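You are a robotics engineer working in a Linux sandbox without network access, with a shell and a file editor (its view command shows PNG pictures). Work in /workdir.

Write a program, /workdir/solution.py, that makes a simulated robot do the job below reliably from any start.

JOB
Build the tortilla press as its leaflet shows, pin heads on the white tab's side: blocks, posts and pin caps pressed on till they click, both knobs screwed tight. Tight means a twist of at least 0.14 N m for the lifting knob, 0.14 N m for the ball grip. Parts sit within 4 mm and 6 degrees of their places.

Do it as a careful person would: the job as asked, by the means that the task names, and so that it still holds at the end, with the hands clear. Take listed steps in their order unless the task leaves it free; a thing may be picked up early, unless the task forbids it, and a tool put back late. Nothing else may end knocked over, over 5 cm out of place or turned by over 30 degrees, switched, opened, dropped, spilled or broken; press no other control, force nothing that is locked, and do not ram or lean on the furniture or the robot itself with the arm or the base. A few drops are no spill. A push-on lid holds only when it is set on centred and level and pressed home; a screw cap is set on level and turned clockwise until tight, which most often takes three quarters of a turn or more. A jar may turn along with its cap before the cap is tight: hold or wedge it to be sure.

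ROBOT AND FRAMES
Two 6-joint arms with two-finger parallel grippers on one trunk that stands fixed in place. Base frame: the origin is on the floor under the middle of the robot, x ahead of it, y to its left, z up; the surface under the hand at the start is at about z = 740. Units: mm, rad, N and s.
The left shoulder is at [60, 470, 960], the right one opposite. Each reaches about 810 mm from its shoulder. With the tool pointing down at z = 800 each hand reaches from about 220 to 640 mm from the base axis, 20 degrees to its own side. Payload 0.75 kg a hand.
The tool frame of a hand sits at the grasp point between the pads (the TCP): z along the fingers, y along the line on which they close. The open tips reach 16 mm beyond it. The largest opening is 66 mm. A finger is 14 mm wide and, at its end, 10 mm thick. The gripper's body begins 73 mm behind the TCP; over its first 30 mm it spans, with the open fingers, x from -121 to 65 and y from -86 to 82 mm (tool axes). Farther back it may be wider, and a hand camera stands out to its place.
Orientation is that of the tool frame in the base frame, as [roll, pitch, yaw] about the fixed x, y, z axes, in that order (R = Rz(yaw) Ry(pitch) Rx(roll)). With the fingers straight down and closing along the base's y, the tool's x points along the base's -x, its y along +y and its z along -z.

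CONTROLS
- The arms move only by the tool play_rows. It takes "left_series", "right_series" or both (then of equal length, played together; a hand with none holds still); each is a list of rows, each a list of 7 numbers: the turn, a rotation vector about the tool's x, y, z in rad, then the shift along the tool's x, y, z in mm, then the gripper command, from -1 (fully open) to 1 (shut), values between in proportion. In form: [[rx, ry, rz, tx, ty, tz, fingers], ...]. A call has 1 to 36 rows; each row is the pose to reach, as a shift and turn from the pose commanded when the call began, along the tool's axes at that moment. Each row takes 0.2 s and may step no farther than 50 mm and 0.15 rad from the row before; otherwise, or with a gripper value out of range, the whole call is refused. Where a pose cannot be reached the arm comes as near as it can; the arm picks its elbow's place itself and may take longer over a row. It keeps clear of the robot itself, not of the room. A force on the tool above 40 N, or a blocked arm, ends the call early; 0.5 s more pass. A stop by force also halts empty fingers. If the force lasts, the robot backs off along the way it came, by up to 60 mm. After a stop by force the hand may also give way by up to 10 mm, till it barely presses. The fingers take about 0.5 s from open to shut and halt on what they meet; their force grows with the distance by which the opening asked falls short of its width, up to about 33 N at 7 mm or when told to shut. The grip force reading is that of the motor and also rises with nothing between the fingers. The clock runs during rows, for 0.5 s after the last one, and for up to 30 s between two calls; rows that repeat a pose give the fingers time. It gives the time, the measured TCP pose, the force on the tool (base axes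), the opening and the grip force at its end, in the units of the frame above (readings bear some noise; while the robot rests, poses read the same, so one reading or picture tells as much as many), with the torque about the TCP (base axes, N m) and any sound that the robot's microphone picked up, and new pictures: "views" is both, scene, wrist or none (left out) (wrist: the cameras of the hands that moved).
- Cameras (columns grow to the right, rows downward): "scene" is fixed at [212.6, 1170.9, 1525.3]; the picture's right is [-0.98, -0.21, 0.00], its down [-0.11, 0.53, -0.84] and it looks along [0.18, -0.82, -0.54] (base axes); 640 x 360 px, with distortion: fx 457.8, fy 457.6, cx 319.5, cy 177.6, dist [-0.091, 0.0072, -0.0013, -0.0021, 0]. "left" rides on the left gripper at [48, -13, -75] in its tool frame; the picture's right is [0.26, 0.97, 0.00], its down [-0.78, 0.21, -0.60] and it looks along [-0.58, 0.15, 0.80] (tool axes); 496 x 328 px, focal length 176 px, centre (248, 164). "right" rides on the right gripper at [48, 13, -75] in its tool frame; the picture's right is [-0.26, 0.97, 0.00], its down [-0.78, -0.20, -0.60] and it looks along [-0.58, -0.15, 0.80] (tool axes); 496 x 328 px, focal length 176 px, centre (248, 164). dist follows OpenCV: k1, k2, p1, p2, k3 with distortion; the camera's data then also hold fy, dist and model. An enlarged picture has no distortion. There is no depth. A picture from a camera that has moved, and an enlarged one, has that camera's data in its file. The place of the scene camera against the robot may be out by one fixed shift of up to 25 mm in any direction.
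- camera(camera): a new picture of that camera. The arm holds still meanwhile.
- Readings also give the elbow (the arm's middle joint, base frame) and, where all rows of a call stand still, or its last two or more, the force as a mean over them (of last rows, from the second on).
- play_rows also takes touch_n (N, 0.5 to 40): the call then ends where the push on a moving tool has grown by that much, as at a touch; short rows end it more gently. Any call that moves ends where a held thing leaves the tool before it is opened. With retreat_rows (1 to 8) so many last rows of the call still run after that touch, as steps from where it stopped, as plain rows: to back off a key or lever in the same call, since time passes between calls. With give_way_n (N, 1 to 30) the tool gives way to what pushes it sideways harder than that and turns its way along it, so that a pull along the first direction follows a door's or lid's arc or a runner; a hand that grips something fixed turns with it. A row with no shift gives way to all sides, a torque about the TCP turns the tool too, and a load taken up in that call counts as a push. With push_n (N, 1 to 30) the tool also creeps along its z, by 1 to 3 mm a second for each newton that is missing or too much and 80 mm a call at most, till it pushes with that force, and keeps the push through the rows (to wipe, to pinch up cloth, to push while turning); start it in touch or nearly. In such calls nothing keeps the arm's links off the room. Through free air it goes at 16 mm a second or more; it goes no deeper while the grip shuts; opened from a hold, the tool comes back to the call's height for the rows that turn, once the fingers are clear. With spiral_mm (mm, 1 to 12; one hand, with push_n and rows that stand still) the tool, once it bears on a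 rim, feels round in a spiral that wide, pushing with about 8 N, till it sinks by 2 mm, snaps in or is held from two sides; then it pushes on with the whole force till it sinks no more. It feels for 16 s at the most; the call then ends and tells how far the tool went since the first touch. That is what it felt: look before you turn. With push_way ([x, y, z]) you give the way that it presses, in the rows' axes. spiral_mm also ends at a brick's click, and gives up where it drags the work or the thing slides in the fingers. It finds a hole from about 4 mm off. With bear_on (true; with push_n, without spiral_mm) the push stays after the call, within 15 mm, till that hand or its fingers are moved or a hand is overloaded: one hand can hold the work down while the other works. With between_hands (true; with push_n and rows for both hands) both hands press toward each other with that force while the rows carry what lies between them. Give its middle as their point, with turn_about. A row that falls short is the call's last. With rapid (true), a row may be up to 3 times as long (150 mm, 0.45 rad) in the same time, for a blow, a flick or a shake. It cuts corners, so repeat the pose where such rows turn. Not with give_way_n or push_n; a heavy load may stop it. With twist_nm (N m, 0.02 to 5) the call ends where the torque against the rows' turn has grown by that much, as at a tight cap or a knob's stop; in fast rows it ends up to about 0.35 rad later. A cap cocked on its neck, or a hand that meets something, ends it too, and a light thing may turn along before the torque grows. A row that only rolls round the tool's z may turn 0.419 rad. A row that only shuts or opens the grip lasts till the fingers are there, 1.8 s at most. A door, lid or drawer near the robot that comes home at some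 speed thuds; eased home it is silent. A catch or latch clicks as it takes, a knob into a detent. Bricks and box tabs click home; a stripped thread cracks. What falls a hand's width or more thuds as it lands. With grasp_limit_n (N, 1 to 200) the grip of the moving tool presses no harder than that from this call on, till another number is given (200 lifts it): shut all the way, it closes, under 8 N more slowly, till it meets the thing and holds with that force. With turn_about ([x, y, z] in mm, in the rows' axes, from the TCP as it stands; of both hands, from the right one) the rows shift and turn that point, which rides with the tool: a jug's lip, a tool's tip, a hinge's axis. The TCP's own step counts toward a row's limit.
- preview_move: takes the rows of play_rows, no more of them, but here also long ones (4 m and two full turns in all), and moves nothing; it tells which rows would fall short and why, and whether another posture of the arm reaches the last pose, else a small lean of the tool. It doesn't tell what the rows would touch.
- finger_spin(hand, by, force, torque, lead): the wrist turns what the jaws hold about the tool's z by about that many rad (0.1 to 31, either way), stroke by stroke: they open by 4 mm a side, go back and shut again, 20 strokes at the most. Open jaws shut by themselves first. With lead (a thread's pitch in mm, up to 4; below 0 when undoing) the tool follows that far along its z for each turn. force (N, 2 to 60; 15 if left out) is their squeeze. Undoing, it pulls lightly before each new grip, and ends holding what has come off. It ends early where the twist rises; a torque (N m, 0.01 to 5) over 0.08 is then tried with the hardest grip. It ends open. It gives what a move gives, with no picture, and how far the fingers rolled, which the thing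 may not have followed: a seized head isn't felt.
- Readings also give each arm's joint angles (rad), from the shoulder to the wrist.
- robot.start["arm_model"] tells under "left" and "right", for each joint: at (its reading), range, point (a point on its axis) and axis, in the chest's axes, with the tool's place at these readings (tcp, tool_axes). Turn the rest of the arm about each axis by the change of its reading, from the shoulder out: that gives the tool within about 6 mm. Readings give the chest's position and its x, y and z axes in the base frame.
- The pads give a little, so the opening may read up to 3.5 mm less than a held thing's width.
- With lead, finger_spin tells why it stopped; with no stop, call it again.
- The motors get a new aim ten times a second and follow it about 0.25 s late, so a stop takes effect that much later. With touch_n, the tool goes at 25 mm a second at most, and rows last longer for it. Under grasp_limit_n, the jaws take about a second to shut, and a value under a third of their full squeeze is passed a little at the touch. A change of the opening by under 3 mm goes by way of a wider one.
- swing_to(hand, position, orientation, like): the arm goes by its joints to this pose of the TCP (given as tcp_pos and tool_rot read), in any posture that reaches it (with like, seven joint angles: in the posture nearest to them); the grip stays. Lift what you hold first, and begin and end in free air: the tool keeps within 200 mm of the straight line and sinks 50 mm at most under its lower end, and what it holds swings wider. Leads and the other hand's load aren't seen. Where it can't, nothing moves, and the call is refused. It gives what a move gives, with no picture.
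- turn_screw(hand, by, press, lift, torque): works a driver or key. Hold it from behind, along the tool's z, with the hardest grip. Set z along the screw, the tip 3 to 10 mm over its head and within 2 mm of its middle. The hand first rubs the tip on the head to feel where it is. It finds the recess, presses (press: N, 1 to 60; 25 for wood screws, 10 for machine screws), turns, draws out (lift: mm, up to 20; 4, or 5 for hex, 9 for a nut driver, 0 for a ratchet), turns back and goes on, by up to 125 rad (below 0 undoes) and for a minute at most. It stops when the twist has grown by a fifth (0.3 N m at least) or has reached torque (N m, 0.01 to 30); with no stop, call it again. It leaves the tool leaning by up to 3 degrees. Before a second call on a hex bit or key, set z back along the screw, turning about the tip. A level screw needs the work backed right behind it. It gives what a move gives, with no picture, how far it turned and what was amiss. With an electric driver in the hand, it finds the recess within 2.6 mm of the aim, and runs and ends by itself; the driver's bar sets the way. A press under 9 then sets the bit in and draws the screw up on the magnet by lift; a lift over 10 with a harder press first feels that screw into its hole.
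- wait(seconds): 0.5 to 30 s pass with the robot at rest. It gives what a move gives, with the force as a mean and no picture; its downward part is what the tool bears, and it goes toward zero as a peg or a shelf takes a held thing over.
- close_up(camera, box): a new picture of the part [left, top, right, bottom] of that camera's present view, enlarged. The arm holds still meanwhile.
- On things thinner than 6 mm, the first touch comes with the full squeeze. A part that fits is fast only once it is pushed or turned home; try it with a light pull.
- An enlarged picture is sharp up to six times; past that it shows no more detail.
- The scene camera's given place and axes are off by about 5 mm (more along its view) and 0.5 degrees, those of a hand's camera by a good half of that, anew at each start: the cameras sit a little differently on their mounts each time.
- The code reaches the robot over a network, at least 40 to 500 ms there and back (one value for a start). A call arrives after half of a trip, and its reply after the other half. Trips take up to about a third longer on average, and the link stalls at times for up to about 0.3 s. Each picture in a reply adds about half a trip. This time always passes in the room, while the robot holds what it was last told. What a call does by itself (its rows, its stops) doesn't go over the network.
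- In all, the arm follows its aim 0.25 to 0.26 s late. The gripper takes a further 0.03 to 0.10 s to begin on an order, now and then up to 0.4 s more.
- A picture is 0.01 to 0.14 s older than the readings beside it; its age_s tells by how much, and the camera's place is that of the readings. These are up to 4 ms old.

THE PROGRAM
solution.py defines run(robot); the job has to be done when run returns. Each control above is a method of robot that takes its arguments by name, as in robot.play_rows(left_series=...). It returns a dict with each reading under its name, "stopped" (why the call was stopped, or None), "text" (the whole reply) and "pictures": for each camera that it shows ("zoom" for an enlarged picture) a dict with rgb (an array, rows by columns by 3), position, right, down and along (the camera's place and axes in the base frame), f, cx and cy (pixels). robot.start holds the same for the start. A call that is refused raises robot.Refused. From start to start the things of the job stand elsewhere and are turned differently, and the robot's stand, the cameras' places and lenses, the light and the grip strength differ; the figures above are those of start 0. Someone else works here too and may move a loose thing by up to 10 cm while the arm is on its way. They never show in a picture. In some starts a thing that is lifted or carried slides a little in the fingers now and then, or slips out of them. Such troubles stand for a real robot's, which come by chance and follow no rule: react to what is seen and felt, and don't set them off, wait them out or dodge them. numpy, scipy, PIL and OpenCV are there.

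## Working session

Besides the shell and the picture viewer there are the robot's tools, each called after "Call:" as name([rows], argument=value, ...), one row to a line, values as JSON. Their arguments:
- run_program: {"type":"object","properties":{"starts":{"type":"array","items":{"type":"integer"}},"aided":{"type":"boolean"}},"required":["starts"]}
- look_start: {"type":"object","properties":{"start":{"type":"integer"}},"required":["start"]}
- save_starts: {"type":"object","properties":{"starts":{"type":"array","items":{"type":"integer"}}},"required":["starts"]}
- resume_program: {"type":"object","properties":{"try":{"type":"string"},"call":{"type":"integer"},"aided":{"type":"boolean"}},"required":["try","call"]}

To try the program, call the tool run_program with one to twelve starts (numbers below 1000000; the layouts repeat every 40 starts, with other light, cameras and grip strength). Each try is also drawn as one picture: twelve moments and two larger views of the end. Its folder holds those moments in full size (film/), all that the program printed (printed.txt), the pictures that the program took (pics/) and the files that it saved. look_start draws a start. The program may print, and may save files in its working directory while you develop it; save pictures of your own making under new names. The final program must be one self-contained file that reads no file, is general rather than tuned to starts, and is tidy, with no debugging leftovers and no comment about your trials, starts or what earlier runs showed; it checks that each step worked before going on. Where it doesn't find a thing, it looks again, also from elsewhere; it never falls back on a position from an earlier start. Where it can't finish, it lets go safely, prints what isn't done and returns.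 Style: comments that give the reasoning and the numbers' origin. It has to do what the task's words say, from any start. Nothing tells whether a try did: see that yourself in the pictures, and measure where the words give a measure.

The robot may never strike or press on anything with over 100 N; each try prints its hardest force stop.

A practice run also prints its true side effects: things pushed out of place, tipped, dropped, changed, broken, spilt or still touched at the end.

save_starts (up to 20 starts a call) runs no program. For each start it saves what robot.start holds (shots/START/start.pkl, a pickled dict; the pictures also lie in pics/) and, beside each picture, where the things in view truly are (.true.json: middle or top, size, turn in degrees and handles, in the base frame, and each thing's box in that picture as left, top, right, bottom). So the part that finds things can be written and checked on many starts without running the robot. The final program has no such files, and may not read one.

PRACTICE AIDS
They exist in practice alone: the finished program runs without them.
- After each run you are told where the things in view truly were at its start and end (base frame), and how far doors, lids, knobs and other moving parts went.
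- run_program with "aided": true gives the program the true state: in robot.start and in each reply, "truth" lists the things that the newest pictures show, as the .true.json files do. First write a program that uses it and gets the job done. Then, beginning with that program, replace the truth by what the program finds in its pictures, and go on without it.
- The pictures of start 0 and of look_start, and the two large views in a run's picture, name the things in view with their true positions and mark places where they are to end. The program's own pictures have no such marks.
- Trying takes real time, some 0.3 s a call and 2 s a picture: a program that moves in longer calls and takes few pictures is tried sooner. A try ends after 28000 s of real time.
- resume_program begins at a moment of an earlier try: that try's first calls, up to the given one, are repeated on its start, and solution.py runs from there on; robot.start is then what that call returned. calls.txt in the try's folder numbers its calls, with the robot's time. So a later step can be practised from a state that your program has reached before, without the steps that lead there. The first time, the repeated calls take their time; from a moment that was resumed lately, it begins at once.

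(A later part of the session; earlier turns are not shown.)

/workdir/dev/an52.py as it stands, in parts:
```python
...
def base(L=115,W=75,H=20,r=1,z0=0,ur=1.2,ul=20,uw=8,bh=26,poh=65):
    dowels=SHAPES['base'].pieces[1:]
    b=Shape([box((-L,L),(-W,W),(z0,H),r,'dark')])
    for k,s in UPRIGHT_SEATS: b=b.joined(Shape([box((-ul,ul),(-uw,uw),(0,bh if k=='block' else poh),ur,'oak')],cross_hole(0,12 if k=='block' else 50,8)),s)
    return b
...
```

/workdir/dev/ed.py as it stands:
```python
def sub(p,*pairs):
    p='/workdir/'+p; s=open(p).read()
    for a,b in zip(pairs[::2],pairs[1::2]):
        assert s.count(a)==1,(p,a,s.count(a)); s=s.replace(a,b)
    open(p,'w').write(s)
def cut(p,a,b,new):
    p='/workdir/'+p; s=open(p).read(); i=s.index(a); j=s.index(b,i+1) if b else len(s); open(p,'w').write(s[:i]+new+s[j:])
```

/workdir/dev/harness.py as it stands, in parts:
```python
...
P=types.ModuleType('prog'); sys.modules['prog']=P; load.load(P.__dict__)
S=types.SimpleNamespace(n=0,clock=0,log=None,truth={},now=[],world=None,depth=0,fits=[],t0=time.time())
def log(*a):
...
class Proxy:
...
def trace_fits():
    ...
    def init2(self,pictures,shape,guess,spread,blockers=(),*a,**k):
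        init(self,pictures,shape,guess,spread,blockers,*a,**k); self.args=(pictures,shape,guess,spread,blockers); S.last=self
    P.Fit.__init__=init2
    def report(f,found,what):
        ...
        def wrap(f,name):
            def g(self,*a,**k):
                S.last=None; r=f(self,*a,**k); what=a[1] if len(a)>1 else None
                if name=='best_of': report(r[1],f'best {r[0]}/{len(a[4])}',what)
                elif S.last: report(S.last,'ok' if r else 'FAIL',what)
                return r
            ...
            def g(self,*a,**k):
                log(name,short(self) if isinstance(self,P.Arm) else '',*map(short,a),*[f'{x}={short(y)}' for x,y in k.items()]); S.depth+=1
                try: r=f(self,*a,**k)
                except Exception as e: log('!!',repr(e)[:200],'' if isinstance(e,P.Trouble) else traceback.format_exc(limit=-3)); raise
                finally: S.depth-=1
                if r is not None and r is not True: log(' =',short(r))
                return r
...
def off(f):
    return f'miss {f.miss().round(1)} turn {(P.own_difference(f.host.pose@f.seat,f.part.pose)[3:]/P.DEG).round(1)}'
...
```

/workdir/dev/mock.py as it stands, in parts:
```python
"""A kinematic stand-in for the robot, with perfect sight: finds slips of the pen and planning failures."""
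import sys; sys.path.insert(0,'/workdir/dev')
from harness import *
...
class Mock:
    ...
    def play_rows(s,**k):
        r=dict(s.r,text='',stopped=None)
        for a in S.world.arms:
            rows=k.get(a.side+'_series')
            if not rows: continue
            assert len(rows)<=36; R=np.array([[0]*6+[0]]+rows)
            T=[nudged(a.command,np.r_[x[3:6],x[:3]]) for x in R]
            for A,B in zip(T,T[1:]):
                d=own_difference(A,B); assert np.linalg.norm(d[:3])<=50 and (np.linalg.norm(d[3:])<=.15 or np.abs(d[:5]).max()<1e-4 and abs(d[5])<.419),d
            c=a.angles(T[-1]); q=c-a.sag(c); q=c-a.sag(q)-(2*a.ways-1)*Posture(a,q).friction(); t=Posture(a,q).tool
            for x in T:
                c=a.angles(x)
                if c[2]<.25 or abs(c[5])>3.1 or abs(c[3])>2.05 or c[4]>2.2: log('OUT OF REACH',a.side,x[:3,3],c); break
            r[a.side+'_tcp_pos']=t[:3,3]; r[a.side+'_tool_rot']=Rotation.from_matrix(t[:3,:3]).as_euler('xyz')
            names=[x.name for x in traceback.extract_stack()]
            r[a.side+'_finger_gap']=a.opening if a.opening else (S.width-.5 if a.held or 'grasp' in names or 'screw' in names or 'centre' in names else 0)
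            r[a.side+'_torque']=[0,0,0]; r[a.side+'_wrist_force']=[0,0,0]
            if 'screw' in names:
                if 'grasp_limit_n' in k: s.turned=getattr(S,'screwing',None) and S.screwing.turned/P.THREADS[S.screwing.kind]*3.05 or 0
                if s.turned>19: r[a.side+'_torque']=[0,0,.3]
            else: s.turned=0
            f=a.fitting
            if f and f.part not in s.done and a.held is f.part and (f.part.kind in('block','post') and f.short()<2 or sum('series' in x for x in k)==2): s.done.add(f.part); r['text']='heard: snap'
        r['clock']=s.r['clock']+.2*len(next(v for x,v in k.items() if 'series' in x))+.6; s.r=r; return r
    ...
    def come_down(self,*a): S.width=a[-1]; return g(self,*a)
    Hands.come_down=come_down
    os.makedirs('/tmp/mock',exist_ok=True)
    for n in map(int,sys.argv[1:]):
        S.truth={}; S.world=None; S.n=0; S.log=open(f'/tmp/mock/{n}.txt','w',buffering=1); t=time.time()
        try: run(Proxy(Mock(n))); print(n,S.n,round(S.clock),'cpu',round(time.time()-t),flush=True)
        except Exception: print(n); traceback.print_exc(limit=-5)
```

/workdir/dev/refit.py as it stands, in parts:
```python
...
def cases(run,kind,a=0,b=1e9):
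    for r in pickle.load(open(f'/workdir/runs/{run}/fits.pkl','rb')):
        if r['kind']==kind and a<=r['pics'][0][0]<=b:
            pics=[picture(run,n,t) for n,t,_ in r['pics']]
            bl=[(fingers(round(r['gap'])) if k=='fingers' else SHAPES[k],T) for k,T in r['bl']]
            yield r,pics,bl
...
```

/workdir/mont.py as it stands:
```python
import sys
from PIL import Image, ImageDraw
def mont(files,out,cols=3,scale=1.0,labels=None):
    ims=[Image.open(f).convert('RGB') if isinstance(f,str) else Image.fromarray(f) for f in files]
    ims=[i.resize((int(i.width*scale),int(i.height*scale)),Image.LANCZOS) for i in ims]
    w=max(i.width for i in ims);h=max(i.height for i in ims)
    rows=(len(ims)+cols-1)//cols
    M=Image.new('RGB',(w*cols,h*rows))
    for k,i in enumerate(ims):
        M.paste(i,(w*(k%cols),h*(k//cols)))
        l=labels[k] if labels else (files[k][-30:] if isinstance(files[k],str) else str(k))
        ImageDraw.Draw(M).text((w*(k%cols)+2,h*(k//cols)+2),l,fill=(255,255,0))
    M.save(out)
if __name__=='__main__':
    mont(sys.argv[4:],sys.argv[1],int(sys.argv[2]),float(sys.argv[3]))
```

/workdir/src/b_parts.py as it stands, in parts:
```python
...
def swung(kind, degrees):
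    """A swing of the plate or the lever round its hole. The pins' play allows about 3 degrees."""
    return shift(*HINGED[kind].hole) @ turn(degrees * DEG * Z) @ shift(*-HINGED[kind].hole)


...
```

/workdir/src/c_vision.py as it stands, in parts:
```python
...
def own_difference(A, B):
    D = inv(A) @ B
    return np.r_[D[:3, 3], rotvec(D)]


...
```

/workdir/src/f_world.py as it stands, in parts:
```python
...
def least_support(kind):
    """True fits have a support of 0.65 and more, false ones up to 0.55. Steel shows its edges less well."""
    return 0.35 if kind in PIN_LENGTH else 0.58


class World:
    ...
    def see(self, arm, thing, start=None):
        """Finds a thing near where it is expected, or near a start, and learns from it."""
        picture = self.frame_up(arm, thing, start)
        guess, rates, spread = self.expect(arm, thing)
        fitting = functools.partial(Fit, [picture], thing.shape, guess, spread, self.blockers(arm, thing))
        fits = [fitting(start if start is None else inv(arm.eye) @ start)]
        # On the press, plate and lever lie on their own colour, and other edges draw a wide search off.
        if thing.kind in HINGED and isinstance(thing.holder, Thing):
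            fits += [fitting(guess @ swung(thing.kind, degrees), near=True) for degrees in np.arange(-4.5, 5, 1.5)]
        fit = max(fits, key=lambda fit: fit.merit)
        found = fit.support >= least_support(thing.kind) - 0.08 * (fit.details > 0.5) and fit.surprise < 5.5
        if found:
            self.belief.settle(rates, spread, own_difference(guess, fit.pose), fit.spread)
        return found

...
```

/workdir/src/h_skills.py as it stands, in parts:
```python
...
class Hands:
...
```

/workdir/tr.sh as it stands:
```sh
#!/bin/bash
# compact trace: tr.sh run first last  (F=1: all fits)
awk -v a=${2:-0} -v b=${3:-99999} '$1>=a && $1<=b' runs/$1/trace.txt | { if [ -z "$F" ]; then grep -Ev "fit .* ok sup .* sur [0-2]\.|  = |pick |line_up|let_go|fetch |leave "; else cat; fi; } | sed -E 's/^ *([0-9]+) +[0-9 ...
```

```bash
cd /workdir; python3 - <<'E'
import sys; sys.path.insert(0,'/workdir/dev')
from ed import *
sub('dev/mock.py','''                if 'grasp_limit_n' in k: s.turned=getattr(S,'screwing',None) and S.screwing.turned/P.THREADS[S.screwing.kind]*3.05 or 0
                if s.turned>19: r[a.side+'_torque']=[0,0,.3]
            else: s.turned=0
''','''                if S.screwing.turned>6.28*THREADS[S.screwing.kind]: r[a.side+'_torque']=[0,0,.3]
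''','''    Hands.come_down=come_down
''','''    Hands.come_down=come_down
    h=Hands.screw
    def screw(self,part): S.screwing=part; return h(self,part)
    Hands.screw=screw
''')
sub('dev/harness.py','''            def g(self,*a,**k):
                S.last=None; r=f(self,*a,**k); what=a[1] if len(a)>1 else None
''','''            def g(self,*a,**k):
                S.last=None; S.made=[]; r=f(self,*a,**k); what=a[1] if len(a)>1 else None
                if S.made: S.last=max(S.made,key=lambda x:x.merit)
''','''S.last=self
''','''S.last=self; S.made.append(self)
''','''fits=[],t0''','''fits=[],made=[],t0''')
E
cat > /tmp/pf.py <<'E'
import sys; sys.path.insert(0,'/workdir/dev')
from refit import *
import itertools
for run in sys.argv[1:]:
    rows=[]
    for c in cases(run,'plate'):
        r,pics,bl=c[:3]
        if r['pics'][0][0]<330: continue
        f0=Fit(pics,SHAPES['plate'],r['guess'],r['spread'],bl)
        fs=[f0]+[Fit(pics,SHAPES['plate'],r['guess'],r['spread'],bl,r['guess']@swung('plate',d),near=True) for d in np.arange(-4.5,5,1.5)]
        f=max(fs,key=lambda f:f.merit); d=lambda f:own_difference(r['guess'],f.pose)*[1,1,1,57,57,57]
        if np.abs(d(f)-d(f0)).max()>1 or f.support<.6: print(run[4:],r['pics'][0][0],f'{f0.support:.2f}/{f0.details:.2f}',d(f0)[[0,1,2,5]].round(1),'->',f'{f.support:.2f}/{f.details:.2f}',d(f)[[0,1,2,5]].round(1))
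        rows.append(f.support)
    print(run,len(rows),np.round(np.percentile(rows,[0,10,50]),2))
E
sed -n 14,20p dev/refit.py | cut -c1-200; (python3 dev/mock.py 0 7 4 > /tmp/mk1.txt 2>&1 &) ; python3 /tmp/pf.py 031_start9 031_start4 031_start6 2>&1 | tail -22; sleep 20; cat /tmp/mk1.txt
```

```text
        if r['kind']==kind and a<=r['pics'][0][0]<=b:
            pics=[picture(run,n,t) for n,t,_ in r['pics']]
            bl=[(fingers(round(r['gap'])) if k=='fingers' else SHAPES[k],T) for k,T in r['bl']]
            yield r,pics,bl
if __name__=='__main__':
    ims=[];lab=[]
    for r,pics,bl in cases(sys.argv[1],sys.argv[2],*map(int,sys.argv[3:5])):
start4 625 0.51/0.40 [-0.4  2.9  3.3  0.4] -> 0.77/0.59 [-0.1 -0.8 -2.3 -0.1]
start4 626 0.49/0.41 [-0.9  3.   2.7  0.8] -> 0.78/0.58 [-0.9 -0.5 -2.3 -0.1]
start4 627 0.47/0.45 [-0.6 -1.9  2.  -1.9] -> 0.76/0.57 [-1.1 -5.2 -2.2 -3.1]
start4 628 0.52/0.41 [-1.9  8.   3.8  3.2] -> 0.78/0.57 [-1.   4.3 -2.4  2.8]
start4 699 0.45/0.49 [ 1.6 -0.4  3.1  0.4] -> 0.65/0.54 [ 1.5 -3.3 -0.1 -0.8]
start4 701 0.37/0.33 [ 0.9 -0.9  4.9 -0.5] -> 0.64/0.55 [ 0.8 -6.9 -0.  -3.8]
031_start4 31 [0.6  0.66 0.78]
start6 943 0.57/0.39 [-0.6 -2.9  4.3 -0.8] -> 0.76/0.58 [ 0.5 -0.8 -0.1 -0.2]
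start6 949 0.60/0.58 [-0.2 -0.3  3.3 -0.2] -> 0.84/0.80 [ 0.6  1.6 -0.7  0.6]
start6 960 0.60/0.55 [-0.8 -0.8  4.8  0. ] -> 0.84/0.78 [0.4 1.2 0.3 0.7]
start6 964 0.64/0.52 [-0.8 -0.7  4.8  0.1] -> 0.85/0.80 [ 1.   1.5 -0.7  0.6]
start6 975 0.60/0.55 [ 0.2 -0.7  4.5 -0.2] -> 0.84/0.81 [1.2 1.3 0.  0.5]
start6 979 0.60/0.57 [ 0.3 -0.5  3.5 -0.2] -> 0.84/0.80 [ 1.2  1.5 -1.   0.5]
start6 990 0.59/0.55 [-0.2 -0.7  4.1 -0.1] -> 0.84/0.80 [ 0.6  1.3 -0.4  0.6]
start6 994 0.60/0.55 [-0.5 -0.5  3.7  0. ] -> 0.85/0.80 [ 0.6  1.6 -0.9  0.7]
start6 1005 0.59/0.55 [-0.3 -0.6  4.1 -0.1] -> 0.84/0.79 [ 0.6  1.4 -0.4  0.6]
start6 1009 0.61/0.57 [-0.  -0.5  3.1 -0. ] -> 0.84/0.81 [ 0.7  1.5 -1.1  0.7]
start6 1020 0.61/0.59 [-0.1 -0.5  3.9 -0.1] -> 0.84/0.80 [ 0.7  1.5 -0.3  0.6]
start6 1024 0.61/0.56 [-0.7 -0.4  3.7  0.1] -> 0.84/0.80 [ 0.6  1.6 -1.1  0.7]
start6 1035 0.60/0.57 [ 0.1 -0.7  3.9 -0.2] -> 0.84/0.80 [ 0.9  1.3 -0.4  0.6]
start6 1039 0.60/0.54 [-0.3 -0.4  3.9 -0. ] -> 0.85/0.80 [ 1.   1.6 -1.   0.6]
031_start6 29 [0.72 0.76 0.84]
```

```bash
cd /workdir; cat /tmp/mk1.txt; python3 - <<'E'
import sys; sys.path.insert(0,'/workdir/dev')
from ed import *
sub('src/f_world.py','''        fits = [fitting(start if start is None else inv(arm.eye) @ start)]
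        # On the press, plate and lever lie on their own colour, and other edges draw a wide search off.
        if thing.kind in HINGED and isinstance(thing.holder, Thing):
            fits += [fitting(guess @ swung(thing.kind, degrees), near=True) for degrees in np.arange(-4.5, 5, 1.5)]
        fit = max(fits, key=lambda fit: fit.merit)
        found = fit.support >= least_support(thing.kind) - 0.08 * (fit.details > 0.5) and fit.surprise < 5.5
''','''        # Stronger edges nearby can draw a wide search off, most of all from the dark plate on the dark
        # base. So narrow searches are made too.
        starts = [guess]
        if thing.kind in HINGED and isinstance(thing.holder, Thing):
            starts = [guess @ swung(thing.kind, degrees) for degrees in np.arange(-4.5, 5, 1.5)]
        fits = [fitting(start if start is None else inv(arm.eye) @ start)] + [fitting(pose, near=True) for pose in starts]
        fit = max(fits, key=lambda fit: fit.merit)
        found = fit.support >= least_support(thing.kind) and fit.surprise < 5.5
''')
E
cat > /tmp/pf2.py <<'E'
import sys; sys.path.insert(0,'/workdir/dev')
from refit import *
for kind in sys.argv[1].split(','):
  n=0; out=[]
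  for run in sys.argv[2:]:
    for r,pics,bl in cases(run,kind):
        if r['pics'][0][0]<60: continue
        f0=Fit(pics,SHAPES[kind],r['guess'],r['spread'],bl); f=Fit(pics,SHAPES[kind],r['guess'],r['spread'],bl,r['guess'],near=True); n+=1
        d=lambda f:own_difference(r['guess'],f.pose)*[1,1,1,57,57,57]
        if f.merit>f0.merit and np.abs(d(f)-d(f0))[:3].max()>1: out.append(f"{run[9:]}:{r['pics'][0][0]} {f0.support:.2f}>{f.support:.2f} ({np.linalg.norm(d(f0)[:3]):.1f}>{np.linalg.norm(d(f)[:3]):.1f})")
  print(kind,n,len(out),'; '.join(out[:6]))
E
python3 /tmp/pf2.py "block,post,disc,lever,cap,knob,ball,long pin,short pin,rest" 031_start13 031_start4 2>&1 | tail
```

```text
corner [ 245. -254.] base [390. 134.]
The tortilla press is built.
0 432 957 cpu 50
block 26 0 
post 49 0 
disc 21 0 
lever 98 8 13:626 0.91>0.91 (4.6>2.0); 13:631 0.78>0.79 (4.6>6.0); 13:1111 0.74>0.75 (0.7>1.1); 13:1127 0.84>0.84 (2.5>3.0); 13:1132 0.88>0.92 (1.8>0.3); 13:1318 0.52>0.85 (2.3>3.1)
cap 64 0 
knob 25 0 
ball 93 2 13:1277 0.67>0.47 (7.3>2.7); 13:1278 0.70>0.45 (7.7>3.0)
long pin 41 0 
short pin 17 1 4:577 0.39>0.49 (4.0>3.2)
rest 14 0 
```

```bash
cd /workdir; sleep 100; cat /tmp/mk1.txt; grep -c "OUT OF" /tmp/mock/{0,7,4}.txt; rm -rf /tmp/src_032; cp -r src /tmp/src_032; du -sh runs; df -h /workdir | tail -1
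```

```text
corner [ 245. -254.] base [390. 134.]
The tortilla press is built.
0 432 957 cpu 50
corner [ 230. -245.] base [418. 113.]
The tortilla press is built.
7 430 954 cpu 54
corner [ 233. -245.] base [428. 129.]
The tortilla press is built.
4 414 932 cpu 41
/tmp/mock/0.txt:0
/tmp/mock/7.txt:0
/tmp/mock/4.txt:0
2.5G	runs
/dev/vda        252G  4.1G   78G   5% /
```

Call:
run_program(starts=[4,6,7,9,10,13,15,16], aided=true)

```text
start 4: the program ran to its end; ended at 2917 s after 1646 calls; force stops 0; side effects: none; picture: runs/032_start4/film.png
truly, at the start (base frame, mm): press base middle [428.0, 129.0, 756.0], turned 93.0 degrees; pressing disc middle [561.0, 402.0, 751.0], turned 178.0 degrees; top plate middle [363.0, 374.0, 759.0], turned -80.0 degrees; press lever middle [573.0, 167.0, 756.0], turned -89.0 degrees; long pin middle [501.0, -53.0, 758.0], turned 84.0 degrees; short pin middle [487.0, -85.0, 758.0], turned 84.0 degrees; hinge block middle [371.0, -109.0, 753.0], turned -17.0 degrees; hinge block middle [300.0, -56.0, 753.0], turned -57.0 degrees; lever post middle [619.0, -29.0, 773.0], turned -113.0 degrees; lever post middle [601.0, -198.0, 773.0], turned 90.0 degrees; pin cap middle [490.0, -119.0, 757.0], turned 84.0 degrees; pin cap middle [486.0, -153.0, 757.0], turned 84.0 degrees; lifting knob middle [292.0, 2.0, 750.0], turned 50.0 degrees; ball grip middle [361.0, -193.0, 759.0], turned 118.0 degrees; pin rest middle [492.0, -102.0, 748.0], turned -96.0 degrees
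truly, at the end (base frame, mm): press base middle [432.0, 34.0, 756.0], turned 39.0 degrees; pressing disc middle [443.0, 22.0, 770.0], turned 39.0 degrees; top plate middle [422.0, 25.0, 783.0], turned 39.0 degrees; press lever middle [425.0, 27.0, 818.0], turned 39.0 degrees; long pin middle [433.0, -73.0, 746.0], turned -58.0 degrees; short pin middle [504.0, 91.0, 811.0], turned -140.0 degrees; hinge block middle [379.0, -47.0, 776.0], turned -142.0 degrees; hinge block middle [342.0, -1.0, 776.0], turned -142.0 degrees; lever post middle [491.0, 107.0, 795.0], turned -141.0 degrees; pin cap middle [596.0, -115.0, 748.0], turned 162.0 degrees; pin cap middle [363.0, 140.0, 748.0], turned -179.0 degrees; lifting knob middle [498.0, 19.0, 792.0], turned 37.0 degrees; ball grip middle [370.0, -189.0, 759.0], turned 115.0 degrees; sieve disc middle [350.0, 585.0, 751.0], turned 90.0 degrees; mill paddle middle [485.0, 580.0, 786.0], turned 120.0 degrees; thumb nut middle [505.0, 670.0, 749.0], turned 90.0 degrees
push the long pin in: something is in the hand's way
push the long pin in: something is in the hand's way
push the long pin in: something is in the hand's way
push the long pin in: something is in the hand's way
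push the long pin in: something is in the hand's way
push the long pin in: something is in the hand's way
press cap 1 on: the base is not where it was
press cap 1 on: the rest is not where it was
press cap 1 on: the arm was stopped: stopped in row 2 (left hand): the arm was blocked (hand on something outside); the commanded pose is now the measured one
press cap 1 on: the arm was stopped: stopped in row 3 (left hand): the arm was blocked (arm near the other arm); the commanded pose is now the measured one
press cap 1 on: the arm was stopped: stopped in row 3 (left hand): the arm was blocked (arm near the other arm); the commanded pose is now the measured one
press cap 1 on: the arm was stopped: stopped in row 3 (left hand): the arm was blocked (arm near the other arm); the commanded pose is now the measured one
press cap 1 on: the arm was stopped: stopped in row 3 (left hand): the arm was blocked (arm near the other arm); the commanded pose is now the measured one
press cap 1 on: the arm was stopped: stopped in row 6 (right hand): the arm was blocked (hand on something outside); the commanded pose is now the measured one
Not done: press cap 1 on; press cap 2 on; screw the ball grip tight; set plate and lever straight
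calls 1646 clock 2916.8 real 3842 cpu 212

start 6: the program ran to its end; ended at 1516 s after 985 calls; force stops 0; side effects: none; picture: runs/032_start6/film.png
truly, at the start (base frame, mm): press base middle [378.0, 107.0, 756.0], turned -90.0 degrees; pressing disc middle [553.0, 392.0, 751.0], turned -89.0 degrees; top plate middle [349.0, 334.0, 759.0], turned -84.0 degrees; press lever middle [520.0, 104.0, 756.0], turned -89.0 degrees; long pin middle [499.0, -61.0, 758.0], turned 88.0 degrees; short pin middle [487.0, -95.0, 758.0], turned 88.0 degrees; hinge block middle [322.0, -62.0, 753.0], turned 84.0 degrees; hinge block middle [409.0, -208.0, 753.0], turned -168.0 degrees; lever post middle [564.0, 73.0, 773.0], turned -85.0 degrees; lever post middle [636.0, -173.0, 773.0], turned 65.0 degrees; pin cap middle [493.0, -128.0, 757.0], turned 88.0 degrees; pin cap middle [492.0, -162.0, 757.0], turned 88.0 degrees; lifting knob middle [394.0, -107.0, 750.0], turned 31.0 degrees; ball grip middle [320.0, -209.0, 759.0], turned -160.0 degrees; pin rest middle [494.0, -111.0, 748.0], turned -92.0 degrees; tortilla press leaflet middle [751.0, 120.0, 873.0], turned -88.0 degrees
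truly, at the end (base frame, mm): press base middle [431.0, 173.0, 756.0], turned -34.0 degrees; pressing disc middle [423.0, 160.0, 770.0], turned -35.0 degrees; top plate middle [417.0, 181.0, 783.0], turned -35.0 degrees; press lever middle [424.0, 178.0, 818.0], turned -35.0 degrees; long pin middle [354.0, 224.0, 772.0], turned 146.0 degrees; short pin middle [507.0, 120.0, 811.0], turned 146.0 degrees; hinge block middle [371.0, 249.0, 775.0], turned -34.0 degrees; hinge block middle [338.0, 200.0, 775.0], turned 146.0 degrees; lever post middle [517.0, 137.0, 795.0], turned -34.0 degrees; lever post middle [496.0, 105.0, 795.0], turned 146.0 degrees; pin cap middle [527.0, 150.0, 811.0], turned 146.0 degrees; pin cap middle [380.0, 263.0, 772.0], turned 146.0 degrees; lifting knob middle [433.0, 106.0, 792.0], turned -172.0 degrees; ball grip middle [344.0, 234.0, 842.0], turned 144.0 degrees; sieve disc middle [350.0, 585.0, 751.0], turned 90.0 degrees; mill paddle middle [485.0, 580.0, 786.0], turned 120.0 degrees
lay the lever between the posts: the lever slipped out of the fingers
lay the lever between the posts: the lever has slid in the fingers
The tortilla press is built.
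calls 985 clock 1515.8 real 2365 cpu 120

start 7: the program ran to its end; ended at 1825 s after 1083 calls; force stops 0; side effects: none; picture: runs/032_start7/film.png
truly, at the start (base frame, mm): press base middle [418.0, 113.0, 756.0], turned -92.0 degrees; pressing disc middle [673.0, 372.0, 751.0], turned 87.0 degrees; top plate middle [410.0, 391.0, 759.0], turned -89.0 degrees; press lever middle [556.0, 181.0, 756.0], turned -90.0 degrees; long pin middle [529.0, -60.0, 758.0], turned 90.0 degrees; short pin middle [518.0, -94.0, 758.0], turned 90.0 degrees; hinge block middle [348.0, -51.0, 753.0], turned -12.0 degrees; hinge block middle [289.0, -20.0, 753.0], turned -88.0 degrees; lever post middle [616.0, -126.0, 773.0], turned 54.0 degrees; lever post middle [396.0, -166.0, 773.0], turned 73.0 degrees; pin cap middle [525.0, -127.0, 757.0], turned 90.0 degrees; pin cap middle [525.0, -161.0, 757.0], turned 90.0 degrees; lifting knob middle [361.0, -113.0, 750.0], turned 84.0 degrees; ball grip middle [492.0, -212.0, 759.0], turned 75.0 degrees; pin rest middle [525.0, -110.0, 748.0], turned -90.0 degrees
truly, at the end (base frame, mm): press base middle [398.0, 107.0, 756.0], turned -57.0 degrees; pressing disc middle [385.0, 99.0, 770.0], turned -57.0 degrees; top plate middle [389.0, 120.0, 783.0], turned -58.0 degrees; press lever middle [393.0, 117.0, 818.0], turned -57.0 degrees; long pin middle [347.0, 184.0, 772.0], turned 122.0 degrees; short pin middle [445.0, 28.0, 811.0], turned 123.0 degrees; hinge block middle [374.0, 201.0, 775.0], turned 124.0 degrees; hinge block middle [323.0, 168.0, 775.0], turned 123.0 degrees; lever post middle [432.0, 20.0, 795.0], turned 123.0 degrees; lever post middle [464.0, 40.0, 795.0], turned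 -57.0 degrees; pin cap middle [476.0, 51.0, 769.0], turned 134.0 degrees; pin cap middle [387.0, 210.0, 772.0], turned 122.0 degrees; lifting knob middle [374.0, 45.0, 792.0], turned -144.0 degrees; ball grip middle [339.0, 199.0, 842.0], turned -137.0 degrees; sieve disc middle [350.0, 585.0, 751.0], turned 90.0 degrees; mill paddle middle [485.0, 580.0, 786.0], turned 120.0 degrees
something popped, but pressing on the blocks and posts gave no click
screw the ball grip tight: the lever is not where it was
The tortilla press is built.
calls 1083 clock 1824.8 real 2724 cpu 124

start 9: the program ran to its end; ended at 1680 s after 1074 calls; force stops 0; side effects: none; picture: runs/032_start9/film.png
truly, at the start (base frame, mm): press base middle [427.0, 119.0, 756.0], turned -89.0 degrees; pressing disc middle [551.0, 355.0, 751.0], turned -105.0 degrees; top plate middle [344.0, 384.0, 759.0], turned -95.0 degrees; press lever middle [596.0, 101.0, 756.0], turned -114.0 degrees; long pin middle [514.0, -51.0, 758.0], turned 81.0 degrees; short pin middle [498.0, -83.0, 758.0], turned 81.0 degrees; hinge block middle [317.0, 56.0, 753.0], turned -76.0 degrees; hinge block middle [326.0, -92.0, 753.0], turned 54.0 degrees; lever post middle [605.0, -45.0, 773.0], turned -131.0 degrees; lever post middle [483.0, -215.0, 773.0], turned -62.0 degrees; pin cap middle [499.0, -117.0, 757.0], turned 81.0 degrees; pin cap middle [494.0, -150.0, 757.0], turned 81.0 degrees; lifting knob middle [391.0, -121.0, 750.0], turned 177.0 degrees; ball grip middle [393.0, -217.0, 759.0], turned 128.0 degrees; pin rest middle [502.0, -100.0, 748.0], turned -99.0 degrees
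truly, at the end (base frame, mm): press base middle [432.0, 168.0, 756.0], turned -32.0 degrees; pressing disc middle [425.0, 155.0, 770.0], turned -33.0 degrees; top plate middle [420.0, 177.0, 783.0], turned -32.0 degrees; press lever middle [425.0, 173.0, 818.0], turned -32.0 degrees; long pin middle [354.0, 216.0, 772.0], turned 148.0 degrees; short pin middle [510.0, 117.0, 811.0], turned 148.0 degrees; hinge block middle [371.0, 243.0, 775.0], turned 148.0 degrees; hinge block middle [339.0, 192.0, 775.0], turned -33.0 degrees; lever post middle [520.0, 135.0, 795.0], turned -32.0 degrees; lever post middle [500.0, 103.0, 795.0], turned -32.0 degrees; pin cap middle [530.0, 148.0, 811.0], turned 148.0 degrees; pin cap middle [380.0, 256.0, 772.0], turned 148.0 degrees; lifting knob middle [440.0, 103.0, 792.0], turned 132.0 degrees; ball grip middle [342.0, 225.0, 842.0], turned -48.0 degrees; sieve disc middle [350.0, 585.0, 751.0], turned 90.0 degrees; mill paddle middle [485.0, 580.0, 786.0], turned 120.0 degrees
lay the lever between the posts: the fingers missed the lever
lay the lever between the posts: the lever is not where it was
screw the ball grip tight: the ball doesn't go in
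The tortilla press is built.
calls 1074 clock 1679.9 real 2654 cpu 130

start 10: the program ran to its end; ended at 1506 s after 988 calls; force stops 0; side effects: none; picture: runs/032_start10/film.png
truly, at the start (base frame, mm): press base middle [451.0, 108.0, 756.0], turned -92.0 degrees; pressing disc middle [594.0, 344.0, 751.0], turned 154.0 degrees; top plate middle [405.0, 352.0, 759.0], turned -98.0 degrees; press lever middle [606.0, 109.0, 756.0], turned -105.0 degrees; long pin middle [584.0, -80.0, 758.0], turned 95.0 degrees; short pin middle [576.0, -115.0, 758.0], turned 95.0 degrees; hinge block middle [464.0, -66.0, 753.0], turned -106.0 degrees; hinge block middle [370.0, -164.0, 753.0], turned 57.0 degrees; lever post middle [456.0, -186.0, 773.0], turned 150.0 degrees; lever post middle [446.0, -138.0, 773.0], turned 160.0 degrees; pin cap middle [586.0, -148.0, 757.0], turned 95.0 degrees; pin cap middle [589.0, -182.0, 757.0], turned 95.0 degrees; lifting knob middle [336.0, -226.0, 750.0], turned -90.0 degrees; ball grip middle [370.0, -89.0, 759.0], turned -63.0 degrees; pin rest middle [584.0, -131.0, 748.0], turned -85.0 degrees
truly, at the end (base frame, mm): press base middle [461.0, 160.0, 756.0], turned -38.0 degrees; pressing disc middle [453.0, 148.0, 770.0], turned -38.0 degrees; top plate middle [449.0, 170.0, 783.0], turned -38.0 degrees; press lever middle [453.0, 168.0, 818.0], turned -39.0 degrees; long pin middle [388.0, 216.0, 772.0], turned 143.0 degrees; short pin middle [532.0, 103.0, 811.0], turned 142.0 degrees; hinge block middle [407.0, 241.0, 775.0], turned -38.0 degrees; hinge block middle [370.0, 193.0, 775.0], turned -38.0 degrees; lever post middle [522.0, 89.0, 795.0], turned 142.0 degrees; lever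 post middle [546.0, 119.0, 795.0], turned -39.0 degrees; pin cap middle [555.0, 132.0, 811.0], turned 142.0 degrees; pin cap middle [417.0, 254.0, 772.0], turned 143.0 degrees; lifting knob middle [461.0, 94.0, 792.0], turned -27.0 degrees; ball grip middle [376.0, 228.0, 842.0], turned 40.0 degrees; sieve disc middle [400.0, 585.0, 751.0], turned 90.0 degrees; mill paddle middle [535.0, 580.0, 786.0], turned 120.0 degrees
lay the disc in: the disc slipped out of the fingers
lay the lever between the posts: the fingers missed the lever
The tortilla press is built.
calls 988 clock 1506.4 real 2364 cpu 121

start 13: the program ran to its end; ended at 2637 s after 1646 calls; force stops 0; side effects: p post b is still touched; picture: runs/032_start13/film.png
truly, at the start (base frame, mm): press base middle [379.0, 157.0, 756.0], turned -101.0 degrees; pressing disc middle [587.0, 465.0, 751.0], turned 99.0 degrees; top plate middle [365.0, 422.0, 759.0], turned -86.0 degrees; press lever middle [616.0, 63.0, 756.0], turned -94.0 degrees; long pin middle [529.0, -10.0, 758.0], turned 90.0 degrees; short pin middle [518.0, -44.0, 758.0], turned 90.0 degrees; hinge block middle [411.0, -91.0, 753.0], turned 113.0 degrees; hinge block middle [550.0, 106.0, 753.0], turned 84.0 degrees; lever post middle [514.0, 157.0, 773.0], turned -171.0 degrees; lever post middle [312.0, -109.0, 773.0], turned 165.0 degrees; pin cap middle [525.0, -77.0, 757.0], turned 90.0 degrees; pin cap middle [525.0, -111.0, 757.0], turned 90.0 degrees; lifting knob middle [335.0, -166.0, 750.0], turned 28.0 degrees; ball grip middle [537.0, -161.0, 759.0], turned 92.0 degrees; pin rest middle [525.0, -60.0, 748.0], turned -90.0 degrees
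truly, at the end (base frame, mm): press base middle [286.0, 102.0, 755.0], turned -153.0 degrees; pressing disc middle [277.0, 117.0, 769.0], turned -153.0 degrees; top plate middle [297.0, 109.0, 782.0], turned -153.0 degrees; press lever middle [293.0, 107.0, 817.0], turned -152.0 degrees; long pin middle [365.0, 146.0, 773.0], turned 28.0 degrees; hinge block middle [353.0, 171.0, 775.0], turned -152.0 degrees; hinge block middle [381.0, 118.0, 776.0], turned 27.0 degrees; lever post middle [212.0, 42.0, 793.0], turned -155.0 degrees; lever post middle [196.0, 76.0, 793.0], turned 26.0 degrees; pin cap middle [218.0, 27.0, 810.0], turned 25.0 degrees; pin cap middle [525.0, -114.0, 757.0], turned 90.0 degrees; lifting knob middle [224.0, 130.0, 789.0], turned -113.0 degrees; ball grip middle [537.0, -161.0, 759.0], turned 92.0 degrees; sieve disc middle [350.0, 635.0, 751.0], turned 90.0 degrees; mill paddle middle [485.0, 630.0, 786.0], turned 120.0 degrees; mill crank middle [585.0, 659.0, 760.0], turned -90.0 degrees
press block 2 on: the block doesn't click home
press block 2 on: the base is not where it was
something popped, but pressing on the blocks and posts gave no click
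lay the disc in: the disc is not where it was
lay the lever between the posts: the lever has slid in the fingers
lay the lever between the posts: the lever is not where it was
press cap 2 on: the robot refused: row 1 steps farther than a row can; nothing moved
press cap 2 on: the base is not where it was
press cap 2 on: can't find the base
lay the disc in: can't find the base
lay the disc in: can't find the base
lay the disc in: can't find the base
lay the disc in: can't find the base
lay the disc in: can't find the base
lay the disc in: can't find the base
lay the disc in: can't find the base
Not done: lay the disc in; lay the plate on; push the long pin in; screw the lifting knob tight; lay the lever between the posts; push the short pin in; press cap 2 on; screw the ball grip tight; set plate and lever straight
calls 1646 clock 2637.3 real 5403 cpu 617

start 15: the program ran to its end; ended at 1337 s after 821 calls; force stops 0; side effects: none; picture: runs/032_start15/film.png
truly, at the start (base frame, mm): press base middle [352.0, 147.0, 756.0], turned -85.0 degrees; pressing disc middle [505.0, 401.0, 751.0], turned -81.0 degrees; top plate middle [314.0, 388.0, 759.0], turned -81.0 degrees; press lever middle [476.0, 150.0, 756.0], turned -91.0 degrees; long pin middle [479.0, -9.0, 758.0], turned 90.0 degrees; short pin middle [468.0, -43.0, 758.0], turned 90.0 degrees; hinge block middle [351.0, -87.0, 753.0], turned -169.0 degrees; hinge block middle [348.0, -42.0, 753.0], turned -148.0 degrees; lever post middle [584.0, 139.0, 773.0], turned -145.0 degrees; lever post middle [585.0, 79.0, 773.0], turned 166.0 degrees; pin cap middle [475.0, -77.0, 757.0], turned 90.0 degrees; pin cap middle [475.0, -111.0, 757.0], turned 90.0 degrees; lifting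 knob middle [272.0, -64.0, 750.0], turned 154.0 degrees; ball grip middle [579.0, -60.0, 759.0], turned 14.0 degrees; pin rest middle [475.0, -60.0, 748.0], turned -90.0 degrees; tortilla press leaflet middle [722.0, 187.0, 873.0], turned -89.0 degrees
truly, at the end (base frame, mm): press base middle [306.0, -40.0, 756.0], turned -100.0 degrees; pressing disc middle [291.0, -38.0, 770.0], turned -99.0 degrees; top plate middle [309.0, -26.0, 783.0], turned -100.0 degrees; press lever middle [308.0, -30.0, 818.0], turned -100.0 degrees; long pin middle [320.0, 50.0, 772.0], turned 80.0 degrees; short pin middle [288.0, -131.0, 811.0], turned 80.0 degrees; hinge block middle [292.0, 56.0, 775.0], turned 81.0 degrees; hinge block middle [351.0, 45.0, 775.0], turned 81.0 degrees; lever post middle [308.0, -134.0, 795.0], turned -100.0 degrees; lever post middle [271.0, -127.0, 795.0], turned 80.0 degrees; pin cap middle [367.0, 42.0, 772.0], turned 80.0 degrees; pin cap middle [324.0, -137.0, 811.0], turned 80.0 degrees; lifting knob middle [248.0, -72.0, 792.0], turned 16.0 degrees; ball grip middle [325.0, 66.0, 842.0], turned -143.0 degrees; mill paddle middle [435.0, 630.0, 786.0], turned 120.0 degrees; sieve disc middle [300.0, 635.0, 751.0], turned 90.0 degrees
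press cap 1 on: the base is not where it was
The tortilla press is built.
calls 821 clock 1336.8 real 2119 cpu 120

start 16: the program ran to its end; ended at 1505 s after 800 calls; force stops 0; side effects: none; picture: runs/032_start16/film.png
truly, at the start (base frame, mm): press base middle [395.0, 215.0, 756.0], turned -90.0 degrees; pressing disc middle [555.0, 430.0, 751.0], turned -83.0 degrees; top plate middle [369.0, 482.0, 759.0], turned -96.0 degrees; press lever middle [567.0, 206.0, 756.0], turned -69.0 degrees; long pin middle [533.0, 31.0, 758.0], turned 108.0 degrees; short pin middle [533.0, -4.0, 758.0], turned 108.0 degrees; hinge block middle [303.0, 4.0, 753.0], turned 49.0 degrees; hinge block middle [428.0, 21.0, 753.0], turned 16.0 degrees; lever post middle [286.0, 303.0, 773.0], turned -86.0 degrees; lever post middle [422.0, -64.0, 773.0], turned -90.0 degrees; pin cap middle [550.0, -34.0, 757.0], turned 108.0 degrees; pin cap middle [561.0, -66.0, 757.0], turned 108.0 degrees; lifting knob middle [291.0, -100.0, 750.0], turned -74.0 degrees; ball grip middle [355.0, -73.0, 759.0], turned 141.0 degrees; pin rest middle [545.0, -18.0, 748.0], turned -72.0 degrees; tortilla press leaflet middle [767.0, 180.0, 873.0], turned -89.0 degrees
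truly, at the end (base frame, mm): press base middle [373.0, 82.0, 756.0], turned -78.0 degrees; pressing disc middle [358.0, 79.0, 770.0], turned -77.0 degrees; top plate middle [369.0, 97.0, 783.0], turned -78.0 degrees; press lever middle [370.0, 91.0, 818.0], turned -78.0 degrees; long pin middle [352.0, 172.0, 772.0], turned 102.0 degrees; short pin middle [390.0, -9.0, 811.0], turned 101.0 degrees; hinge block middle [325.0, 166.0, 775.0], turned 102.0 degrees; hinge block middle [383.0, 178.0, 775.0], turned -78.0 degrees; lever post middle [410.0, -4.0, 795.0], turned 102.0 degrees; lever post middle [373.0, -12.0, 795.0], turned 102.0 degrees; pin cap middle [426.0, -1.0, 811.0], turned 101.0 degrees; pin cap middle [399.0, 181.0, 772.0], turned 102.0 degrees; lifting knob middle [329.0, 32.0, 792.0], turned -140.0 degrees; ball grip middle [349.0, 186.0, 842.0], turned 14.0 degrees; sieve disc middle [350.0, 685.0, 751.0], turned 90.0 degrees; mill paddle middle [485.0, 680.0, 786.0], turned 120.0 degrees
The tortilla press is built.
calls 800 clock 1504.4 real 2281 cpu 120
```

```bash
cd /workdir; grep '####' runs/032_start13/trace.txt | grep -A1 -B1 TROUB | cut -c1-150 | head -24; n=$(grep 'steps farther' runs/032_start13/trace.txt | head -1 | awk '{print $1}'); W=170 ./tr.sh 032_start13 $((n-8)) $n | grep -v truth | tail -14
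```

```text
  95  101.0 #### step upright 1
 121  142.0 #### TROUBLE Trouble("the block doesn't click home") upright:207
 173  223.8 #### step upright 1
--
 245  340.2 #### step disc
 249  348.1 #### TROUBLE Trouble('the disc is not where it was') spot:64 < come_down:78 < straddle:90 < grasp:95 < pick:110 < fetch:161 < bring:184 < 
 260  359.2 #### step disc
--
 539  839.1 #### step lever
 549  854.3 #### TROUBLE Trouble('the lever has slid in the fingers') check_load:145 < pick:113 < fetch:161 < bring:184 < lever:239
 562  869.9 #### step lever
 567  876.5 #### TROUBLE Trouble('the lever is not where it was') spot:64 < come_down:83 < straddle:90 < grasp:95 < pick:110 < fetch:161 < bring:184 <
 574  884.4 #### step lever
--
 776 1210.9 #### step cap
 790 1258.6 #### TROUBLE Trouble('the robot refused: row 1 steps farther than a row can; nothing moved') call:344 < play:357 < play:343 < slide:364 < 
784 close_in right [353.6 41.3 765.4] None 1.5/-0.3/0.2 [0.1 -0.4 -1.4] F [-6.1 -10.7 2.9]
786 close_in right [353.9 42.2 765.4] None 0.8/-0.1/0.1 [0.6 -0.4 -0.3] F [-7.6 -10.5 2.8]
787 both [('left',array([4.4,5.3,-6]),array([459.7,284.6,765.5])),('right',array([-12.5,-21.1,1.6]),array([359.6,54.8,766.9]))]
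788 both [('left',array([-1.2,7.5,2.3]),array([417.9,181.3,771])),('right',array([9 ,10.3,-5]),array([394.4,-44.6,771.4]))]
789 > play_rows {} heard: pop,pop
789 both [('left',array([11 ,12.2,0.5]),array([414.5,108.9,777.9])),('right',array([7.5,5.3,-4.4]),array([423.4,-131.3,767.4]))]
790 !! Trouble('the robot refused: row 1 steps farther than a row can; nothing moved') 
790 #### TROUBLE Trouble('the robot refused: row 1 steps farther than a row can; nothing moved') call:344 < play:357 < play:343 < slide:364 < slide_press:381 < cap:394
790 recover 
790 withdraw left
```

```bash
cd /workdir; awk '$1>=776 && $1<=791' runs/032_start13/trace.txt | grep -E 'SLIDE|truth (base|post|block)|heard' | sed -E 's/ +/ /g' | cut -c1-250; python3 mont.py /tmp/m.jpg 2 0.8 $(ls runs/032_start13/film/*.png | sed -n '6p;7p'); sed -n '787,791p' runs/032_start13/calls.txt | cut -c1-200
```

```text
 776 1210.9 SLIDE to [345.1 -46.8] -73.6 via [350.1 73.2] [('left', array([-127., 58., 22.]), array([ 0., 0., -1.]), np.float64(0.0)), ('right', array([128., 59., 23.]), array([-0.21, -0.12, -0.97]), np.float64(0.1))]
 788 1251.6 truth base [299.0, 126.0, 756.0] -134.0 2 [736.0, 776.0]
 788 1251.6 truth block [341.0, 213.0, 776.0] -134.0 2 [762.0, 790.0]
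 788 1251.6 truth block [384.0, 171.0, 778.0] 46.0 2 [764.0, 791.0]
 788 1251.6 truth post [248.0, 46.0, 794.0] -133.0 2 [761.0, 827.0]
 788 1251.6 truth post [220.0, 73.0, 793.0] 46.0 2 [760.0, 826.0]
 789 1258.6 truth base [283.0, 101.0, 756.0] -154.0 3 [733.0, 778.0]
 789 1258.6 truth block [351.0, 169.0, 778.0] -154.0 3 [764.0, 792.0]
 789 1258.6 truth block [377.0, 115.0, 779.0] 26.0 3 [765.0, 793.0]
 789 1258.6 truth post [208.0, 43.0, 792.0] -155.0 1 [760.0, 825.0]
 789 1258.6 truth post [194.0, 77.0, 792.0] 26.0 4 [758.0, 826.0]
 789 1258.6 > play_rows {} heard: pop, pop
 791 1261.4 truth base [284.0, 101.0, 755.0] -153.0 1 [736.0, 774.0]
 791 1261.4 truth block [352.0, 170.0, 775.0] -153.0 1 [762.0, 789.0]
 791 1261.4 truth block [379.0, 116.0, 776.0] 27.0 1 [763.0, 790.0]
 791 1261.4 truth post [210.0, 43.0, 793.0] -154.0 1 [760.0, 826.0]
 791 1261.4 truth post [195.0, 77.0, 793.0] 26.0 2 [759.0, 826.0]
787 1243.7 s play_rows
788 1251.6 s play_rows
789 1258.6 s play_rows
790 1261.4 s play_rows
791 1263.8 s play_rows
```

View /tmp/m.jpg

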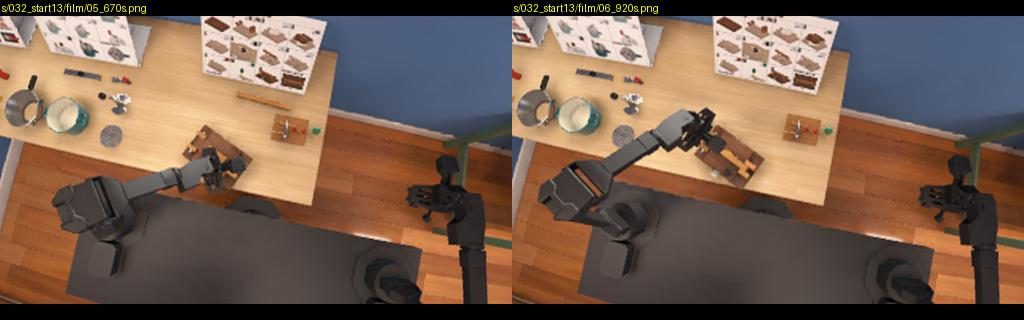

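```bash
cd /workdir; wc -l src/*.py; cat solution.py; ls runs | tail -20; cat tr.sh; cat dev/load.py
```

```text
   212 src/a_geom.py
   174 src/b_parts.py
   283 src/c_vision.py
   108 src/d_belief.py
   369 src/e_arm.py
   201 src/f_world.py
   469 src/g_plan.py
   411 src/h_skills.py
   243 src/i_find.py
   449 src/k_job.py
  2919 total
import sys; sys.path.insert(0,'/workdir/dev')
from harness import *
import prog
def run(robot):
    trace_all()
    try: prog.run(Proxy(robot))
    except BaseException: log(traceback.format_exc()); raise
    finally: finish()
030_start2
030_start3
030_start5
030_start8
031_start1
031_start10
031_start11
031_start13
031_start4
031_start6
031_start7
031_start9
032_start10
032_start13
032_start15
032_start16
032_start4
032_start6
032_start7
032_start9
#!/bin/bash
# compact trace: tr.sh run first last  (F=1: all fits)
awk -v a=${2:-0} -v b=${3:-99999} '$1>=a && $1<=b' runs/$1/trace.txt | { if [ -z "$F" ]; then grep -Ev "fit .* ok sup .* sur [0-2]\.|  = |pick |line_up|let_go|fetch |leave "; else cat; fi; } | sed -E 's/^ *([0-9]+) +[0-9.]+ /\1 /; s/ sd \[.*//; s/ trim \[[^]]*\]//; s/\]z\[[^]]*\]/]/g; s/ True//; s/ +/ /g; s/\[ /[/g; s/ \]/]/g; s/\. / /g; s/\.\]/]/g; s/\.0([],])/\1/g; s/, \{\}//g; s/, /,/g' | cut -c1-${W:-200}
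"""Loads the source sections into one namespace, as the built program has them."""
import glob,os
def source(upto='z'):
    return '\n\n'.join(open(f).read() for f in sorted(glob.glob('/workdir/src/*.py')) if os.path.basename(f)[0]<=upto)
def load(ns,upto='z'):
    for f in sorted(glob.glob('/workdir/src/*.py')):
        if os.path.basename(f)[0]<=upto: exec(compile(open(f).read(),f,'exec'),ns)
```

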